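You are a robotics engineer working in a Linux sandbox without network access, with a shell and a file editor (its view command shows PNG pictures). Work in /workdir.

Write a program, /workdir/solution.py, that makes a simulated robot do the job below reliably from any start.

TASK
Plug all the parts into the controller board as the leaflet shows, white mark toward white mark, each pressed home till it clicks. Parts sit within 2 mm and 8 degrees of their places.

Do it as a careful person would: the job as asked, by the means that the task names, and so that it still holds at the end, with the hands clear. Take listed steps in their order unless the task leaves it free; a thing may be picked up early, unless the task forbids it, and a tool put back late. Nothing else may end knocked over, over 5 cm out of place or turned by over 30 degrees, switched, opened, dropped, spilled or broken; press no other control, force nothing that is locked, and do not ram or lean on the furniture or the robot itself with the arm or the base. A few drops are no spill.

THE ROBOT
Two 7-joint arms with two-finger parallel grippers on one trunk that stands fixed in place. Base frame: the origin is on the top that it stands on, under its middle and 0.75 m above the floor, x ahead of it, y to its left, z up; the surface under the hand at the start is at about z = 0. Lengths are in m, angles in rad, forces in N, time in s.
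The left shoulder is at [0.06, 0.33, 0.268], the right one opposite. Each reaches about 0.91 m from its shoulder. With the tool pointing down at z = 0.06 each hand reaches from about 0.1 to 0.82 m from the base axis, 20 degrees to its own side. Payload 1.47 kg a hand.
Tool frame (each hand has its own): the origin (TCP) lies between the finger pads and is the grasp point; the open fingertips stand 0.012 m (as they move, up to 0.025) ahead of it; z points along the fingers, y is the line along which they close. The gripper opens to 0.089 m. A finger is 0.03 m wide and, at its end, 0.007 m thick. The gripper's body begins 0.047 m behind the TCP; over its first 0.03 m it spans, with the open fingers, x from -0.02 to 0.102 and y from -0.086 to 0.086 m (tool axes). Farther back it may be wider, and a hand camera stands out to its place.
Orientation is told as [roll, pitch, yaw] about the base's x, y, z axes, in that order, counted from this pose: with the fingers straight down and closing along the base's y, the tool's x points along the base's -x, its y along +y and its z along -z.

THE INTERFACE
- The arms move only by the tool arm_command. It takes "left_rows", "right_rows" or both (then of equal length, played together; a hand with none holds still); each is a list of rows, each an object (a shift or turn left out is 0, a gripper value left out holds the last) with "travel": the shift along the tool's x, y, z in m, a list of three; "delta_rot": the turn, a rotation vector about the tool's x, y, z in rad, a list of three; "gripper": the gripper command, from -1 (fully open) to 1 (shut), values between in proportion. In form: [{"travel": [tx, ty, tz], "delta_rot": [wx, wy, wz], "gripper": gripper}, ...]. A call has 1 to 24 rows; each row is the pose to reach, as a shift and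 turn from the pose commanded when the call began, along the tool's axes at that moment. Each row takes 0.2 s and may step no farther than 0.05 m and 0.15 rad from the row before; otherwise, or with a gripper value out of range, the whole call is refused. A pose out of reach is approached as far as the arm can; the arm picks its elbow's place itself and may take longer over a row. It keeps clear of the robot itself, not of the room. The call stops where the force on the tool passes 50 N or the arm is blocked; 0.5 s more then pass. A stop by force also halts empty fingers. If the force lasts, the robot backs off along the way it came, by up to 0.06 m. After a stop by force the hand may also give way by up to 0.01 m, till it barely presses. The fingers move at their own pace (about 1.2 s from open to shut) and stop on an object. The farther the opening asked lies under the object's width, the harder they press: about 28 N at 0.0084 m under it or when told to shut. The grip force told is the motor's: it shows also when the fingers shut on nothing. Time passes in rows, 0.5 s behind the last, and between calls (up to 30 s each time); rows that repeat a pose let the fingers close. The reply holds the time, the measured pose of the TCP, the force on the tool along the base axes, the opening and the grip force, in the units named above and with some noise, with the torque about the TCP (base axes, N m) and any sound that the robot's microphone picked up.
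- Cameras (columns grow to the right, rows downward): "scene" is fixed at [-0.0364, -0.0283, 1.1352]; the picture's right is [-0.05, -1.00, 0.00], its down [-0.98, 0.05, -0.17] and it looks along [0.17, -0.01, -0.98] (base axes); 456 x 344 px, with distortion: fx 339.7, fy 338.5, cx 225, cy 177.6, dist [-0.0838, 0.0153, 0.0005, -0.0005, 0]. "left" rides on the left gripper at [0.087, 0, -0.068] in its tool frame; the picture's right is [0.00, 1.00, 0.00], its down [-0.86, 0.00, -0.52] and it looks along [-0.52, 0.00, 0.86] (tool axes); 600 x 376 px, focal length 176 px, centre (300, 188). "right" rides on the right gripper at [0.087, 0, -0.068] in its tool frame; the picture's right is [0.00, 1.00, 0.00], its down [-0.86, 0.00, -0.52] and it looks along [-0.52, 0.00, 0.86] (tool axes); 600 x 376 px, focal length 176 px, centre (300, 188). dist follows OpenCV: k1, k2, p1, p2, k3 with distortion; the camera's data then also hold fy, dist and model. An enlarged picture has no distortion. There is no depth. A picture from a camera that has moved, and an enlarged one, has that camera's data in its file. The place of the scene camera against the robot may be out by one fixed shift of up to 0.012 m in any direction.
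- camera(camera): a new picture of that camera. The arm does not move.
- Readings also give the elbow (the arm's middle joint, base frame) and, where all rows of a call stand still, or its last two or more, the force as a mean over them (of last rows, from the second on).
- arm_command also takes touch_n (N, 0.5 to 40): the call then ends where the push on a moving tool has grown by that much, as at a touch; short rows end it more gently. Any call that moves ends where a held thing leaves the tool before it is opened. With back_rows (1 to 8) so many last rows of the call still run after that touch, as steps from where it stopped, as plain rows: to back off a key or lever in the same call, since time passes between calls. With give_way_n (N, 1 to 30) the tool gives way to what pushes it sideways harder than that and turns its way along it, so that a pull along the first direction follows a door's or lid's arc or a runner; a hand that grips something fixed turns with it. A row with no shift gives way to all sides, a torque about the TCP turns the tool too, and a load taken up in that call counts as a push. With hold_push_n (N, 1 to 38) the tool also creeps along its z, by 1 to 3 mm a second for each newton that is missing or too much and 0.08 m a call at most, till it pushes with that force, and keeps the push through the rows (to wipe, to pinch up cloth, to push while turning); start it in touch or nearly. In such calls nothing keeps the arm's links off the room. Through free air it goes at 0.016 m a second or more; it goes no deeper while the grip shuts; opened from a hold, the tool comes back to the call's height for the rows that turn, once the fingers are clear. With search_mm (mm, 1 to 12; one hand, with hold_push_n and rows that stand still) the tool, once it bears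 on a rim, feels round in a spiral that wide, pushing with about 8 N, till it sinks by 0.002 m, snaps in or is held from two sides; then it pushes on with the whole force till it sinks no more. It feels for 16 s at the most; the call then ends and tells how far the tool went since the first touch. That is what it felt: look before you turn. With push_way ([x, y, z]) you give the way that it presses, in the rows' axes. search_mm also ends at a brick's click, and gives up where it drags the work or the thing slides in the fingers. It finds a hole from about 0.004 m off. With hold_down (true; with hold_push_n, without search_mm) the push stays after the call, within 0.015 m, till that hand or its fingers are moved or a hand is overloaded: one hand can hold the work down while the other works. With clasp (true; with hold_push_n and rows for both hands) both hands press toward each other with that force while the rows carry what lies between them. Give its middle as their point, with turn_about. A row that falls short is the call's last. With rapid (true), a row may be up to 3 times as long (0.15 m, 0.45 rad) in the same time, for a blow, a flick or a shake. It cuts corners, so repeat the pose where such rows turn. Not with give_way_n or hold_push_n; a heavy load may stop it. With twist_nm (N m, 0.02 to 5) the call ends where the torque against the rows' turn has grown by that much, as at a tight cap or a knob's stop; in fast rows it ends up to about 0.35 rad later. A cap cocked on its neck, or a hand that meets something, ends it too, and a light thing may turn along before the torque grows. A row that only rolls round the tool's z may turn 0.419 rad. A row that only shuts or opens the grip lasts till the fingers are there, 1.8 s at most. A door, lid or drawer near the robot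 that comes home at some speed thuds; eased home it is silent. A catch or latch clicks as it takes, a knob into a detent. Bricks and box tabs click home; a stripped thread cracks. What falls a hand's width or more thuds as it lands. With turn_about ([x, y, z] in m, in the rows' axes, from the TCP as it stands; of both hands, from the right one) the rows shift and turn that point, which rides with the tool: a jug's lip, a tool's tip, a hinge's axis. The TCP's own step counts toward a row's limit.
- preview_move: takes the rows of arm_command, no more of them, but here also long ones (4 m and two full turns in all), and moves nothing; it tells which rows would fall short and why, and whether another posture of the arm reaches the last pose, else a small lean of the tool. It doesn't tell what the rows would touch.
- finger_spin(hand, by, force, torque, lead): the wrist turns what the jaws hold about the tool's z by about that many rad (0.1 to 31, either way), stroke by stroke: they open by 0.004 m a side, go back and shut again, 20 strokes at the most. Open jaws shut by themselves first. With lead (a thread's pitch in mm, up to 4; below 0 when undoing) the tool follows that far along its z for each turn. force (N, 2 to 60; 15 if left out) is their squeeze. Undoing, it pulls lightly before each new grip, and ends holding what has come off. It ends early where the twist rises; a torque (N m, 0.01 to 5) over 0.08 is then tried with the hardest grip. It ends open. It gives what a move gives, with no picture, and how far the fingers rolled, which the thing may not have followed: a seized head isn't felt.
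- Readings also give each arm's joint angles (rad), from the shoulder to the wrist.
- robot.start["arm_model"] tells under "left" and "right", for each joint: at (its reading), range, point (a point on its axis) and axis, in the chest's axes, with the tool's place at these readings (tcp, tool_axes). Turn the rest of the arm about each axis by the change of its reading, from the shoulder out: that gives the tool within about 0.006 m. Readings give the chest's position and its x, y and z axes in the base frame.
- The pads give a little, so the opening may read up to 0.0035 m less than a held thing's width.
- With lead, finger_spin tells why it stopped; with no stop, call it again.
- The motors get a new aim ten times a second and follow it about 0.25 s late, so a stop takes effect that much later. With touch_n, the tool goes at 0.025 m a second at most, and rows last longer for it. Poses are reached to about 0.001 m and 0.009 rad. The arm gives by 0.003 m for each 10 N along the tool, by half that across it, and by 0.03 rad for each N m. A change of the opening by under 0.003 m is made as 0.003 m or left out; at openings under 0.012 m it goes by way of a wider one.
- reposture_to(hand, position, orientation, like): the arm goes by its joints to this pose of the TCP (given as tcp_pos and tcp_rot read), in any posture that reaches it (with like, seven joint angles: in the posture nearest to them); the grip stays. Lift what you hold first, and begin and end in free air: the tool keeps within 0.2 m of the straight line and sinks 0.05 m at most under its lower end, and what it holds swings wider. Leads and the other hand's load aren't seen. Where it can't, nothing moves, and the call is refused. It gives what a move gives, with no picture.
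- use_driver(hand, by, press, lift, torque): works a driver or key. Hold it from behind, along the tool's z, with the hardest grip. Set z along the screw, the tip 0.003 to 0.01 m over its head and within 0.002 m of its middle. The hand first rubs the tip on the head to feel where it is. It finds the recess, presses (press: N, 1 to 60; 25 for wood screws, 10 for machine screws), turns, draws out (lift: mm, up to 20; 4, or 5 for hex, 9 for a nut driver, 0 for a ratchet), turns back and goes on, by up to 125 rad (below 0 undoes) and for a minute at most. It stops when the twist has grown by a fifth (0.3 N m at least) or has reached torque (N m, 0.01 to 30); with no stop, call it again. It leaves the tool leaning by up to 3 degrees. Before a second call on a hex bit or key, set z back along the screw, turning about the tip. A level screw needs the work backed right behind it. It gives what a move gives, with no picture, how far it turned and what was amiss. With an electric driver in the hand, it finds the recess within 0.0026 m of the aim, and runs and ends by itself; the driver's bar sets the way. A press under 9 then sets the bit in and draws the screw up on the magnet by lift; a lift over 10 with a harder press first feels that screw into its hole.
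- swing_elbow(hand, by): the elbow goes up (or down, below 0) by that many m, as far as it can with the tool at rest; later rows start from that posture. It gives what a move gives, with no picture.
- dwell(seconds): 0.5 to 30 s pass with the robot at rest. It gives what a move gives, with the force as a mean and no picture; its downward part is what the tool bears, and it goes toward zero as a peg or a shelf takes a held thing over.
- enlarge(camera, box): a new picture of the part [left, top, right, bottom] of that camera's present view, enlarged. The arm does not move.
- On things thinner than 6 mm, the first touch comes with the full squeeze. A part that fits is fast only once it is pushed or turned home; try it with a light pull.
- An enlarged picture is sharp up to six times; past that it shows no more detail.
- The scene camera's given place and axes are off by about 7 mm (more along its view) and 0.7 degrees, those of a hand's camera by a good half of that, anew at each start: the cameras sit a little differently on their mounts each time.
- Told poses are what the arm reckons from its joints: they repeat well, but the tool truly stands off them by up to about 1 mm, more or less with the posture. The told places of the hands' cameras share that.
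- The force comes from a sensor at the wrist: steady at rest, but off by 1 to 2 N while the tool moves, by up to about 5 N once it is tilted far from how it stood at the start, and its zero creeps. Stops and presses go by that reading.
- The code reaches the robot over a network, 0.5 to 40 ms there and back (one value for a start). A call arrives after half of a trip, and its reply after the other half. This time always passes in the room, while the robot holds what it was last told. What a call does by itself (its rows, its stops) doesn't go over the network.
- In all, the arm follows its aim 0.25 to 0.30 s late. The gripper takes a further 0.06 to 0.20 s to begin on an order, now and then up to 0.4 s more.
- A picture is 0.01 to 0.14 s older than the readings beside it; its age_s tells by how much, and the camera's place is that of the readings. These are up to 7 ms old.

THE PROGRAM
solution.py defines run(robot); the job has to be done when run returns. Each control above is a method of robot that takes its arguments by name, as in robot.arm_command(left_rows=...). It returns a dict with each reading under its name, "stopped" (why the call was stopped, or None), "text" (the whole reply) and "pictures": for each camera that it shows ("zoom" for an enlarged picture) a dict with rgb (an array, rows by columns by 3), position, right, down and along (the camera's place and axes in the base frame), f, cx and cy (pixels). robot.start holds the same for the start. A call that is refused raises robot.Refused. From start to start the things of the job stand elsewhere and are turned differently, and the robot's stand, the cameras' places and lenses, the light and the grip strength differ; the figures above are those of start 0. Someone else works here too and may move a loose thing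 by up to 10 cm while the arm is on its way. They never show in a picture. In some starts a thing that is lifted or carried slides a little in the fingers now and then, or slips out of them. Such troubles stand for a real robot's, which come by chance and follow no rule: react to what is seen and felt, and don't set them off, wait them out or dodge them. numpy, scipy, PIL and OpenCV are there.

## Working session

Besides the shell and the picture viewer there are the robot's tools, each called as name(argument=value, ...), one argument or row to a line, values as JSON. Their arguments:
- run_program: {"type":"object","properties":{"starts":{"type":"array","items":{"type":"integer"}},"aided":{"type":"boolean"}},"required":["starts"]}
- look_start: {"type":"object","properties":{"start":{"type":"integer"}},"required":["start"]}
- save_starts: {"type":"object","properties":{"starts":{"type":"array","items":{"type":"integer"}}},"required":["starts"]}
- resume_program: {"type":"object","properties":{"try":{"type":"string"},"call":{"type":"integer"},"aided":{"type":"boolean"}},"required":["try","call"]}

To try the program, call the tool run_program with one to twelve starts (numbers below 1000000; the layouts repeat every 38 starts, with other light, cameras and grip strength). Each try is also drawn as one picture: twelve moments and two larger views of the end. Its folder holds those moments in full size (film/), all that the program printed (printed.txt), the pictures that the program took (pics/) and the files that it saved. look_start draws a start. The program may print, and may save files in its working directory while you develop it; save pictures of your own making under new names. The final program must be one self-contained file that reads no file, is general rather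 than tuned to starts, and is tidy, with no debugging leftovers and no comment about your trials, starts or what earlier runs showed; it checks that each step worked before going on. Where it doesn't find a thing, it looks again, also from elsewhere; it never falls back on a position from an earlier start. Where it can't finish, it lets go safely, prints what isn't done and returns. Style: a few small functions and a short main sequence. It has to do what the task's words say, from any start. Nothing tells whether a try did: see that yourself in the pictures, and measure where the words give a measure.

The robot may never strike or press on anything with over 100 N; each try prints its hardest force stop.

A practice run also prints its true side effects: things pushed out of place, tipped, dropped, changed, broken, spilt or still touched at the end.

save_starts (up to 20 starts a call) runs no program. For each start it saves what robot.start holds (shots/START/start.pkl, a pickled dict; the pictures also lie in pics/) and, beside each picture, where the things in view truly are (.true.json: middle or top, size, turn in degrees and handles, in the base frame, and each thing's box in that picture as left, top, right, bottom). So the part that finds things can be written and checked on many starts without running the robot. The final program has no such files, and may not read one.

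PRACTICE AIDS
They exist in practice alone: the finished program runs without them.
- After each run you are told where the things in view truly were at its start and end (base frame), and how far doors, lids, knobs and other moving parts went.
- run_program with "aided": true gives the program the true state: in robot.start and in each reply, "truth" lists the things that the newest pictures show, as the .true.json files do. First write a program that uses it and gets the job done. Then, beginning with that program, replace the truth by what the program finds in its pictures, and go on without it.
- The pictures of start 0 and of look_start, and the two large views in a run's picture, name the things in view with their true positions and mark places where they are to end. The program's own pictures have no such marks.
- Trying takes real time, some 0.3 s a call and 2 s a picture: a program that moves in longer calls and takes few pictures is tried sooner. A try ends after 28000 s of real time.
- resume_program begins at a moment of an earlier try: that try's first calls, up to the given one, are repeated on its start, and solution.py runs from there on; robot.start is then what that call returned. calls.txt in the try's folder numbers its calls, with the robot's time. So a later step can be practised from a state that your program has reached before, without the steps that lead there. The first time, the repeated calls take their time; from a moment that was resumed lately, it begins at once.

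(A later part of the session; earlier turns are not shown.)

```bash
cd /workdir; tail -20 runs/030_start81/log.txt | cut -c1-200; cat runs/030_start81/printed.txt; tail -5 runs/030_start81/calls.txt; ls -la --time-style=full-iso runs/030_start81; for r in runs/029_start* runs/030_start*; do echo $r $(grep -m1 "SEEK survey" $r/log.txt | cut -c1-30) $(grep INSPECT $r/log.txt | awk '{s+=$4;n++} END{print "inspect",n,s/n}') $(grep PLAN $r/log.txt | awk '{s+=$3;n++} END{print "plan",n,s/n}'); done
```

```text
   4.0   #1 rep r [ 494.7 -359.4  359. ] F [ 0.3  0.2 -0.1] w 89.0  [-0.  -0.1 -0.   1.7 -0.   1.6  0.3]  head pan, tilt: [0.555, 1.199]
   7.7   #2 rep r [ 259.3 -640.3  385.7] F [0.  0.1 0.1] w 89.0  [-0.8 -0.2 -0.1  1.8 -0.1  1.8  2.8]  head pan, tilt: [0.555, 1.199]
  13.9   #3 rep l [370.1 100.  357.5] F [-0.5 -0.3 -0.1] w 89.0  [ 0.5 -0.1  0.1  1.7  0.2  1.8 -2.6]  head pan, tilt: [0.555, 1.199]
  18.2   #18 rep l [300.  215.5 139. ] F [ 0.  -0.3  0.3] w 89.0  [ 0.4 -0.6  0.   2.9  0.   0.9 -2.7]  head pan, tilt: [0.555, 1.199]
  23.6   #25 rep l [253.3 225.  130.9] F [-0.1  0.   0.1] w 89.0  [ 1.5 -1.7 -1.1  2.9 -1.1  1.7 -0.2]  head pan, tilt: [0.555, 1.199]
  29.0   #32 rep l [253.7 205.5 130.5] F [ 0.3 -0.3  0.2] w 89.0  [ 0.6 -0.7  0.1  2.9 -0.   1.   2.2]  head pan, tilt: [0.555, 1.199]
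  30.2 CAL left [0.  0.6 1.4] [ 2.5  9.7 -5.5] [332.4 219.1  17. ]
  33.9   #39 rep l [369.8 619.8 357. ] F [-0.3  0.3 -0.2] w 89.0  [-0.6  0.  -0.1  1.6 -0.2  1.8  2.5]  head pan, tilt: [0.555, 1.199]
  38.1   #54 rep l [260.4 640.2 386.3] F [-0.5  0.4  0.3] w 89.0  [-0.8 -0.2 -0.1  1.8 -0.1  1.8  2.8]  head pan, tilt: [0.555, 1.199]
  42.0   #55 rep r [ 524.2 -317.   378.8] F [0.6 0.1 0. ] w 89.0  [-0.1  0.2  0.1  1.4 -0.   1.8  0.3]  head pan, tilt: [0.555, 1.199]
  45.5   #56 rep r [369.9 118.8 357.7] F [ 0.1  0.1 -0.2] w 89.0  [ 0.6  0.5  0.4  1.   0.1  1.8 -2.1]  head pan, tilt: [0.555, 1.199]
  49.5   #71 rep r [300.8 222.2 139.5] F [ 0.   0.1 -0.2] w 89.0  [ 1.1  0.5  0.1  1.6 -0.   1.  -1.9]  head pan, tilt: [0.555, 1.199]
  54.0   #78 rep r [253.4 212.3 131. ] F [0.1 0.1 0. ] w 89.0  [ 1.   0.4  0.2  1.9 -0.1  0.8 -0.3]  head pan, tilt: [0.555, 1.199]
  60.1   #85 rep r [253.4 231.9 130.6] F [ 0.5 -0.3  0.1] w 89.0  [ 1.4  0.6 -0.1  1.5  0.1  1.2  2.8]  head pan, tilt: [0.555, 1.199]
  61.3 CAL right [-3.4 -1.8  6.9] [ 5.3  4.5 -3.7] [330.2 219.6  17. ]
  70.0   #92 rep r [ 370.4 -180.4  357.4] F [0.1 0.  0. ] w 89.0  [ 0.5 -0.2 -0.2  1.8  0.1  1.8 -2.7]  head pan, tilt: [0.555, 1.199]
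102 71.6 s enlarge
103 71.6 s enlarge
104 71.7 s enlarge
105 71.7 s enlarge
106 71.7 s enlarge
total 1720
drwxr-xr-x   4 agent agent    4096 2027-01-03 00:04:14.902393795 +0000 .
drwxr-xr-x 110 agent agent    4096 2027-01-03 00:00:51.162402945 +0000 ..
-rw-r--r--   1 agent agent    1944 1970-01-01 00:00:00.000000000 +0000 calls.txt
drwxr-xr-x   2 agent agent    4096 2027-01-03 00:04:13.782393846 +0000 film
-rw-r--r--   1 agent agent 1635241 1970-01-01 00:00:00.000000000 +0000 film.png
-rw-r--r--   1 agent agent    2025 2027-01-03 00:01:54.130400117 +0000 log.txt
drwxr-xr-x   2 agent agent    4096 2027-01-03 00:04:08.486394083 +0000 pics
-rw-r--r--   1 agent agent       0 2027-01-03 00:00:37.938403539 +0000 printed.txt
-rw-r--r--   1 agent agent   94426 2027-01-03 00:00:37.601690603 +0000 solution.py
runs/029_start33 74.0 SEEK survey 56s 17 boar inspect 50 1.022 plan 81 6.02222
runs/029_start38 60.9 SEEK survey 45s 17 boar inspect 50 1.024 plan 82 6.37927
runs/029_start40 65.8 SEEK survey 53s 17 boar inspect 42 0.983333 plan 68 5.57794
runs/029_start41 64.6 SEEK survey 53s 17 boar inspect 43 0.804651 plan 77 4.83247
runs/029_start45 66.6 SEEK survey 51s 17 boar inspect 34 0.782353 plan 67 3.95224
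runs/029_start59 66.6 SEEK survey 54s 17 boar inspect 117 1.88632 plan 155 5.74452
runs/029_start68 64.9 SEEK survey 57s 16 boar plan 70 13.6529
runs/029_start80 63.6 SEEK survey 52s 17 boar inspect 39 0.784615 plan 67 4.50896
runs/029_start88 68.0 SEEK survey 54s 17 boar inspect 63 0.955556 plan 104 6.0625
runs/029_start95 65.4 SEEK survey 52s 17 boar inspect 47 0.951064 plan 77 7.31558
runs/030_start104 64.8 SEEK survey 73s 17 boar inspect 51 1.85294 plan 72 8.67917
runs/030_start113 65.4 SEEK survey 73s 17 boar inspect 44 1.73409 plan 80 10.475
runs/030_start57 64.8 SEEK survey 79s 17 boar inspect 87 1.96897 plan 114 8.52544
runs/030_start68 66.5 SEEK survey 84s 16 boar inspect 50 1.746 plan 72 10.6972
runs/030_start77 61.6 SEEK survey 68s 17 boar inspect 54 1.82407 plan 75 14.0507
runs/030_start81
runs/030_start87 61.1 SEEK survey 67s 17 boar inspect 42 1.47143 plan 71 13.7183
runs/030_start90 62.5 SEEK survey 67s 17 boar inspect 45 1.88444 plan 78 11.0577
runs/030_start93 56.9 SEEK survey 67s 17 boar inspect 52 1.58077 plan 95 9.53579
runs/030_start96 56.4 SEEK survey 74s 17 boar inspect 49 1.67143 plan 73 11.4425
runs/030_start99 66.4 SEEK survey 100s 17 boa inspect 51 2.06078 plan 76 13.5092awk: cmd. line:1: fatal: division by zero attempted
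awk: cmd. line:1: fatal: division by zero attempted
awk: cmd. line:1: fatal: division by zero attempted
```

```bash
cd /workdir && grep -E "SEEK|FOUND|FILLED|!! (adv|sur|sea)|INSPECT|PLAN|TAKE|INSERT|PRESS|TWIST" runs/030_start87/log.txt | cut -c1-170 | head -70
```

```text
  61.1 SEEK survey 67s 17 board [281.  20.  17.] missing []
  61.1 PLAN 34.8s 2-way plug left c 14.7 w 16.0 ([403.5 310.9  39. ] tilt -44 yaw -100) -> spot ([492.3 476.   32. ] tilt 29 yaw 170)
  73.1 INSPECT v1 1.1s True 2-way plug [406.4 322.7  12.2] tilt 91 dir -100 up x m 133 q [2.3] TRUE two-way term err [ 1.4 -0.3 -0.8] yaw -11.0 tilt 90
  94.9 INSPECT v2 2.2s True 2-way plug [405.4 321.8  11.5] tilt 86 dir -99 up x m 310 q [2.1 1.9] TRUE two-way term err [ 0.4 -1.2 -1.5] yaw -11.0 tilt 90
  94.9 PLAN 35.6s 2-way plug left c 13.9 w 16.0 ([406.1 313.7  39.1] tilt 11 yaw 81) -> spot ([484.6 498.3  29.9] tilt -59 yaw 51)
 127.6 INSPECT v3 1.7s True 2-way plug [405.8 322.3  11.6] tilt 86 dir -98 up x m 276 q [2.3 1.9 2.1] TRUE two-way term err [ 0.8 -0.7 -1.4] yaw -11.0 tilt 90
 127.6 PLAN 3.5s 2-way plug left c 12.3 w 16.0 ([406.5 314.3  39. ] tilt 11 yaw 82) -> spot ([484.3 498.3  29.8] tilt -59 yaw 52)
 127.6 TAKE 2-way plug
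 167.4 PLAN 0.6s 2-way plug left c 0.4 w 16.0 ([473.6 484.6  29.3] tilt 0 yaw 52) -> SEAT ([368.6 130.2  50.2] tilt -0 yaw 0)
 179.6 INSPECT v4 1.1s True 2-way plug [464.  469.3   7.5] tilt 90 dir -124 up x m 301 q [2.5] TRUE two-way term err [ 0.  -0.7 -0.5] yaw -35.0 tilt 90
 179.6 PLAN 7.2s 2-way plug left c 11.9 w 16.0 ([458.6 461.4  30.2] tilt 15 yaw 56) -> spot ([480.8 495.8  28.5] tilt -59 yaw 56)
 212.7 INSPECT v5 2.5s True 2-way plug [464.  469.2   7.5] tilt 90 dir -121 up x m 293 q [2.1 2.3] TRUE two-way term err [ 0.  -0.8 -0.5] yaw -35.0 tilt 90
 212.7 PLAN 7.3s 2-way plug left c 10.2 w 16.0 ([459.1 461.   30.2] tilt 15 yaw 59) -> spot ([480.  496.4  28.5] tilt -59 yaw 59)
 212.7 TAKE 2-way plug
 273.8 PLAN 0.6s 2-way plug left c 0.5 w 16.0 ([473.1 485.   31.8] tilt 0 yaw 59) -> SEAT ([368.7 130.2  52.7] tilt 0 yaw 0)
 293.9 INSPECT v6 1.2s True 2-way plug [472.9 483.7  11.8] tilt 0 dir 60 up z m 170 q [1.9] TRUE two-way term err [ 0.9 -0.3 -0.2] yaw -32.0 tilt 0
 293.9 PLAN 0.5s 2-way plug left c -1.1 w 16.0 ([475.9 488.9  31.7] tilt -0 yaw 60) -> SEAT ([368.7 130.2  52.7] tilt -0 yaw 0)
 293.9 TAKE 2-way plug
 355.3 INSERT True click [-0.5  0.7 -0.5]
 358.8 FILLED 2-way plug True
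 358.8 PLAN 38.2s 3-way plug left c 19.2 w 23.7 ([294.7 341.4  36.3] tilt 30 yaw -126) -> spot ([473.2 481.5  31.3] tilt 30 yaw -156)
 396.6 INSPECT v8 1.6s True 3-way plug [293.2 339.   12.5] tilt 90 dir 144 up x m 252 q [1.6] TRUE three-way te err [ 0.2  0.  -0.5] yaw -127.0 tilt 90
 396.6 PLAN 37.3s 3-way plug left c 17.6 w 23.7 ([295.2 341.9  36.3] tilt 30 yaw -126) -> spot ([473.2 481.5  31.3] tilt 30 yaw -156)
 396.6 TAKE 3-way plug
 454.1 PLAN 7.6s 3-way plug left c 12.9 w 23.6 ([464.8 491.6  27.5] tilt -60 yaw 114) -> spot ([485.7 478.4  30.8] tilt 14 yaw 174)
 490.8 INSPECT v9 1.2s True 3-way plug [469.9 478.5   7.5] tilt 90 dir 114 up x m 422 q [2.6] TRUE three-way te err [ 0.9 -1.5 -0.5] yaw -156.0 tilt 90
 490.8 PLAN 6.7s 3-way plug left c 11.3 w 23.6 ([464.6 490.2  27.5] tilt -60 yaw 114) -> spot ([485.7 478.4  30.8] tilt 14 yaw 174)
 490.8 TAKE 3-way plug
 551.1 PLAN 0.6s 3-way plug left c 0.6 w 23.6 ([475.9 479.4  31.7] tilt 0 yaw -6) -> SEAT ([369.   78.7  52.7] tilt 0 yaw 0)
 566.5 INSPECT v10 1.2s True 3-way plug [473.7 479.1  11.8] tilt 0 dir -5 up z m 292 q [1.9] TRUE three-way te err [ 0.7 -0.9 -0.2] yaw -96.0 tilt 0
 566.5 PLAN 0.6s 3-way plug left c -1.0 w 23.6 ([479.7 478.6  31.6] tilt -0 yaw -5) -> SEAT ([369.   78.7  52.6] tilt -0 yaw 0)
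 566.5 TAKE 3-way plug
 636.6 INSERT True silent [-0.7  1.4  1.5]
 639.4 PRESS top 69.0576
 655.3 FILLED 3-way plug True
 655.3 PLAN 17.2s 4-way plug right c 15.7 w 23.7 ([ 378.7 -343.3   32.1] tilt 0 yaw 95) -> spot ([ 430.  -460.    27.1] tilt 0 yaw 35)
 704.1 INSPECT v12 1.0s True 4-way plug [ 378.3 -344.6   12.5] tilt 90 dir -176 up x m 504 q [2.2] TRUE four-way ter err [ 0.3 -0.6 -0.5] yaw -85.0 tilt 90
 704.1 PLAN 19.2s 4-way plug right c 14.6 w 23.7 ([ 378.3 -344.6   32.1] tilt 0 yaw 94) -> spot ([ 430.  -460.    27.1] tilt -0 yaw 34)
 704.1 TAKE 4-way plug
 761.9 PLAN 7.6s 4-way plug left c 11.1 w 31.2 ([ 419.  -443.9   29.1] tilt -52 yaw 124) -> spot ([ 297.8 -297.8   36.4] tilt 38 yaw -146)
 813.2 INSPECT v13 1.3s True 4-way plug [ 431.4 -461.2    7.5] tilt 90 dir 124 up x m 469 q [2.7] TRUE four-way ter err [ 0.4 -2.2 -0.5] yaw -146.0 tilt 90
 813.2 PLAN 7.5s 4-way plug left c 11.1 w 31.2 ([ 419.4 -443.4   27.4] tilt -60 yaw 124) -> spot ([ 229.8 -198.6   38.3] tilt 30 yaw -176)
 813.2 TAKE 4-way plug
 872.7 PLAN 0.6s 4-way plug left c 0.9 w 31.2 ([ 204.  -200.4   36.2] tilt -0 yaw 4) -> SEAT ([357.   23.8  52.2] tilt -0 yaw 0)
 888.8 INSPECT v14 1.2s True 4-way plug [ 210.5 -200.4   16.8] tilt 0 dir 4 up z m 440 q [2.1] TRUE four-way ter err [ 0.5 -1.4 -0.2] yaw -86.0 tilt 0
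 888.8 PLAN 0.6s 4-way plug left c -0.7 w 31.2 ([ 204.5 -200.8   36.2] tilt -0 yaw 4) -> SEAT ([357.   23.8  52.2] tilt -0 yaw 0)
 888.8 TAKE 4-way plug
 941.6 INSERT True click [-0.2  0.5 -0.8]
 945.2 FILLED 4-way plug True
 945.2 PLAN 10.8s yellow fuse left c 12.6 w 27.5 ([432.7 -12.7  34. ] tilt -8 yaw -11) -> spot ([471.9 474.3  29.8] tilt -0 yaw 109)
 980.1 INSPECT v16 1.2s True yellow fuse [435.4 -14.3   9.5] tilt 101 dir -10 up x m 719 q [2.6] TRUE yellow plug- err [-0.6 -1.3  0.5] yaw 79.0 tilt 103
 998.8 INSPECT v17 2.8s True yellow fuse [435.8 -14.7   8.1] tilt 103 dir -11 up x m 675 q [2.9 2.5] TRUE yellow plug- err [-0.2 -1.7 -0.9] yaw 79.0 tilt 103
 998.8 PLAN 20.6s yellow fuse left c 14.8 w 27.5 ([426.6 -14.9  37.1] tilt -13 yaw -12) -> spot ([475.  465.5  31.4] tilt -0 yaw 109)
1034.0 INSPECT v18 2.9s True yellow fuse [435.8 -13.9   7.9] tilt 102 dir -10 up x m 639 q [2.5 2.7 2.5] TRUE yellow plug- err [-0.2 -0.9 -1.1] yaw 79.0 tilt 103
1034.0 PLAN 9.2s yellow fuse left c 12.3 w 27.5 ([431.7 -15.5  36. ] tilt -12 yaw -11) -> spot ([473.2 471.2  31.9] tilt -0 yaw 110)
1034.0 TAKE yellow fuse
1075.0 !! advance Trouble the yellow fuse was not gripped
1075.0 PLAN 10.2s yellow fuse left c 12.3 w 27.5 ([431.7 -15.5  36. ] tilt -12 yaw -11) -> spot ([473.2 471.2  31.9] tilt -0 yaw 110)
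1109.2 INSPECT v19 1.3s True yellow fuse [436.8  -6.8   7.2] tilt 90 dir -6 up x m 1045 q [3.2] TRUE yellow plug- err [-1.2 -1.8  2.2] yaw 85.0 tilt 88
1123.6 INSPECT v20 1.3s True yellow fuse [438.2  -7.    4.4] tilt 90 dir -4 up x m 833 q [2.7 3. ] TRUE yellow plug- err [ 0.2 -2.  -0.6] yaw 85.0 tilt 88
1123.6 PLAN 10.9s yellow fuse left c 14.7 w 29.5 ([444.4  -6.4  27.4] tilt -0 yaw -4) -> spot ([467.4 485.4  28.1] tilt -0 yaw 116)
1157.8 INSPECT v21 2.8s True yellow fuse [438.4  -7.1   4.4] tilt 89 dir -6 up x m 851 q [2.9 2.6 3. ] TRUE yellow plug- err [ 0.4 -2.1 -0.6] yaw 85.0 tilt 88
1157.8 PLAN 24.6s yellow fuse left c 13.1 w 29.5 ([444.3  -6.8  27.3] tilt 1 yaw -6) -> spot ([467.6 485.5  27.9] tilt 0 yaw 114)
1157.8 TAKE yellow fuse
1209.5 PLAN 0.6s yellow fuse left c 6.4 w 27.5 ([466.4 488.1  27.6] tilt -57 yaw 114) -> SEAT ([340.3 -39.2  46.6] tilt 30 yaw 0)
1222.4 INSPECT v22 0.7s True yellow fuse [470.9 477.2   4.3] tilt 87 dir 113 up x m 714 q [2.9] TRUE yellow plug- err [ 0.9 -1.8 -0.7] yaw -157.0 tilt 88
1222.4 PLAN 0.5s yellow fuse left c 4.8 w 27.5 ([467.4 485.4  27.6] tilt -57 yaw 113) -> SEAT ([340.3 -39.2  46.6] tilt 30 yaw 0)
1222.4 TAKE yellow fuse
1282.0 INSERT True silent [-1.   0.6  2. ]
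1284.9 PRESS top 76.35759999999999
```

```bash
cd /workdir && for n in 68 57 77 87 90 93 96 99 104 113; do echo "== $n: $(grep FILLED runs/030_start$n/log.txt | awk '{printf "%d%s ", $1, ($NF=="True"?"":"!")}')"; done; grep -E "SEEK|FOUND|FILLED|!! (adv|sur|sea)|INSPECT|PLAN|TAKE|INSERT|PRESS|TWIST" runs/030_start87/log.txt | awk '$1>2400' | cut -c1-165 | head -60
```

```text
== 68: 463 751 943 1210 1514 1738 1989 2149 2495 2695 2856 2998 
== 57: 233 883 1056 1540 1612 1759 1948 2099 2426 2914 3081 3170 3267 3336 
== 77: 224 475 637 857 1068 1427 1605 1806 1994 2904 
== 87: 358 655 945 1309 1583 2286 2482 2681 2963 3116 
== 90: 244 527 811 969 1219 1429 1956 2115 2474 2670 2862 3039 3140 3194 3256 3310 
== 93: 296 381 496 1141 1549 1609 1679 1806 1993 2116 2356 2441 2515 2598 2648 2743 3012 
== 96: 290 461 639 751 1099 1290 1610 1996 2380 2693 2852 2993 3103 3192 3250 3306 
== 99: 171 332 525 866 1097 1174 1636 1843 1947 
== 104: 197 379 690 861 1108 1361 1516 1843 1959 2229 2988 3129 3233 3329 
== 113: 172 504 740 787 942 1053 1159 1283 1415 1561 1771 1857 1942 2012 2063 2201 2259 
2402.8 INSPECT v37 0.8s True relay [ 329.7 -329.9   21.7] tilt 0 dir 58 up z m 388 q [1.6] TRUE plug-in rela err [-0.3  0.1 -0.3] yaw -33.0 tilt 0
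2402.8 PLAN 0.5s relay right c 0.8 w 22.0 ([ 331.1 -327.7   37.8] tilt -20 yaw 58) -> SEAT ([309.6  79.5  53.8] tilt -20 yaw 0)
2402.8 TAKE relay
2460.6 INSERT True silent [-1.5 -0.7  1.2]
2463.2 PRESS top 78.8576
2482.2 FILLED relay True
2482.2 PLAN 34.7s relay left c 14.4 w 28.0 ([253.5 248.9  32.5] tilt -60 yaw 69) -> spot ([312.3 235.2  37.8] tilt 14 yaw 159)
2534.6 INSPECT v39 0.9s True relay [250.8 238.9  16. ] tilt 90 dir 69 up y m 74 q [1.7] TRUE plug-in rela err [-0.2 -1.1 -0. ] yaw -79.0 tilt 90
2534.6 PLAN 5.7s relay left c 12.9 w 28.0 ([254.2 247.9  32.5] tilt -60 yaw 69) -> spot ([312.3 235.3  37.8] tilt 14 yaw 159)
2534.6 TAKE relay
2593.1 PLAN 0.8s relay left c 0.6 w 28.0 ([302.3 239.1  37.5] tilt 20 yaw 159) -> SEAT ([307.1  27.6  53.5] tilt 20 yaw 90)
2606.1 INSPECT v40 1.0s True relay [304.1 237.5  21.7] tilt 0 dir 70 up z m 426 q [1.8] TRUE plug-in rela err [ 0.1 -0.5 -0.3] yaw -21.0 tilt 0
2606.1 PLAN 0.7s relay left c 0.7 w 28.0 ([306.5 236.7  37.6] tilt 20 yaw 160) -> SEAT ([307.1  27.5  53.6] tilt 20 yaw 90)
2606.1 TAKE relay
2661.0 INSERT True silent [-0.6  1.1  1.4]
2663.9 PRESS top 78.8576
2681.2 FILLED relay True
2681.2 PLAN 24.2s capacitor left c 19.2 w 21.8 ([ 217.3 -276.7   35.2] tilt 15 yaw -116) -> spot ([476.5 480.5  30.2] tilt 15 yaw -176)
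2717.2 INSPECT v42 1.1s True capacitor [ 218.8 -285.4   15.9] tilt 90 dir -116 up x m 161 q [1.5] TRUE smoothing ca err [-0.2 -0.4 -0.1] yaw -26.0 tilt 90
2717.2 PLAN 23.2s capacitor left c 17.7 w 21.8 ([ 221.6 -279.6   35.2] tilt 15 yaw -116) -> spot ([476.5 480.5  30.2] tilt 15 yaw -176)
2717.2 TAKE capacitor
2774.8 PLAN 30.7s capacitor left c 14.8 w 21.8 ([ 331.5 -187.8   35.2] tilt 15 yaw 41) -> spot ([273.2 251.6  33.8] tilt -59 yaw 41)
2814.9 INSPECT v43 1.4s True capacitor [ 337.2 -190.9   15.9] tilt 90 dir -139 up x m 104 q [1.4] TRUE smoothing ca err [ 0.2 -1.9 -0.1] yaw -49.0 tilt 90
2814.9 PLAN 32.1s capacitor left c 13.2 w 21.8 ([ 334.5 -193.2   35.2] tilt 15 yaw 41) -> spot ([273.3 251.5  33.8] tilt -59 yaw 41)
2814.9 TAKE capacitor
2866.2 PLAN 1.4s capacitor right c 1.3 w 21.8 ([250.9 232.1  34.2] tilt 0 yaw 41) -> SEAT ([296.6 -35.7  50.2] tilt 0 yaw 0)
2892.7 INSPECT v44 1.2s True capacitor [264.7 242.9  22.8] tilt 0 dir 99 up z m 135 q [1.4] TRUE smoothing ca err [ 0.7 -0.1 -0.2] yaw 8.0 tilt 0
2892.7 PLAN 1.2s capacitor right c -0.5 w 21.8 ([255.4 235.4  34.2] tilt -0 yaw 39) -> SEAT ([302.6 -25.3  50.2] tilt -0 yaw -60)
2892.7 TAKE capacitor
2919.7 TWIST v46 0.8s capacitor by 0.0 to -90.0 TRUE smoothing ca err [-0.2 -0.3 -0. ] yaw -90.0 tilt 0
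2943.7 INSERT True silent [-1.3 -0.5  1.4]
2946.4 PRESS top 80.95759999999999
2963.0 FILLED capacitor True
2963.0 PLAN 22.5s capacitor left c 14.2 w 21.8 ([466.5 479.7  30.2] tilt 15 yaw 4) -> spot ([487.6 495.8  28.8] tilt -59 yaw 64)
3005.8 INSPECT v47 1.2s True capacitor [468.6 479.5  10.9] tilt 90 dir -175 up x m 58 q [1.1] TRUE smoothing ca err [-0.4 -0.5 -0.1] yaw -85.0 tilt 89
3005.8 PLAN 4.5s capacitor left c 11.5 w 21.8 ([465.1 479.3  30.2] tilt 15 yaw 5) -> spot ([487.6 495.9  28.8] tilt -59 yaw 65)
3005.8 TAKE capacitor
3040.7 PLAN 1.2s capacitor left c 0.3 w 21.8 ([485.1 490.8  29.3] tilt 0 yaw 65) -> SEAT ([320.8 -90.1  50.2] tilt 0 yaw 0)
3048.9 INSPECT v48 1.2s True capacitor [482.2 483.4  17.8] tilt 0 dir 123 up z m 274 q [1.3] TRUE smoothing ca err [ 0.2 -0.6 -0.2] yaw 33.0 tilt 0
3048.9 PLAN 0.8s capacitor left c -0.4 w 21.8 ([487.6 494.1  29.2] tilt -0 yaw 63) -> SEAT ([ 314.9 -100.5   50.2] tilt -0 yaw -60)
3048.9 TAKE capacitor
3075.3 TWIST v50 0.8s capacitor by 0.7 to -89.2 TRUE smoothing ca err [-0.3  0.6  0. ] yaw -90.0 tilt 0
3098.5 INSERT True silent [-1.2  2.1  1.7]
3100.9 PRESS top 80.95759999999999
3116.9 FILLED capacitor True
3116.9 PLAN 17.0s motor driver right c 17.9 w 22.6 ([221.9 346.2  36. ] tilt 15 yaw 141) -> spot ([246.4 239.   36.2] tilt 15 yaw 171)
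3161.5 INSPECT v51 0.9s True motor driver [218.7 351.6  13.4] tilt 94 dir -131 up y m 211 q [2.1] TRUE motor driver err [ 0.7 -0.4  0.4] yaw -130.0 tilt 94
3161.5 PLAN 14.3s motor driver right c 15.4 w 22.6 ([220.2 347.9  36. ] tilt 15 yaw 139) -> spot ([243.4 239.3  36.2] tilt 15 yaw 169)
3161.5 TAKE motor driver
3204.1 PLAN 4.6s motor driver left c 10.9 w 16.0 ([279.7 410.9  39. ] tilt 41 yaw 160) -> spot ([329.9 289.2  36.9] tilt -53 yaw 40)
3229.2 INSPECT v52 1.4s True motor driver [261.7 420.6  13.6] tilt 95 dir -24 up y m 206 q [2.] TRUE motor driver err [ 1.7 -0.4  0.6] yaw -20.0 tilt 94
3237.8 INSPECT v53 1.7s True motor driver [260.4 421.   12.6] tilt 94 dir -20 up y m 482 q [1.8 2. ] TRUE motor driver err [ 0.4 -0.  -0.4] yaw -20.0 tilt 94
3237.8 PLAN 3.4s motor driver left c 11.0 w 16.0 ([278.2 412.3  39. ] tilt 41 yaw 160) -> spot ([330.2 289.3  33.8] tilt -53 yaw 40)
3258.7 INSPECT v54 3.8s True motor driver [260.3 421.2  12.6] tilt 95 dir -22 up y m 390 q [2.  1.7 2. ] TRUE motor driver err [ 0.3  0.2 -0.4] yaw -20.0 tilt 94
3258.7 PLAN 6.4s motor driver left c 8.2 w 16.0 ([277.6 411.6  38.8] tilt 42 yaw 158) -> spot ([330.7 288.5  33.8] tilt -53 yaw 38)
3258.7 TAKE motor driver
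```

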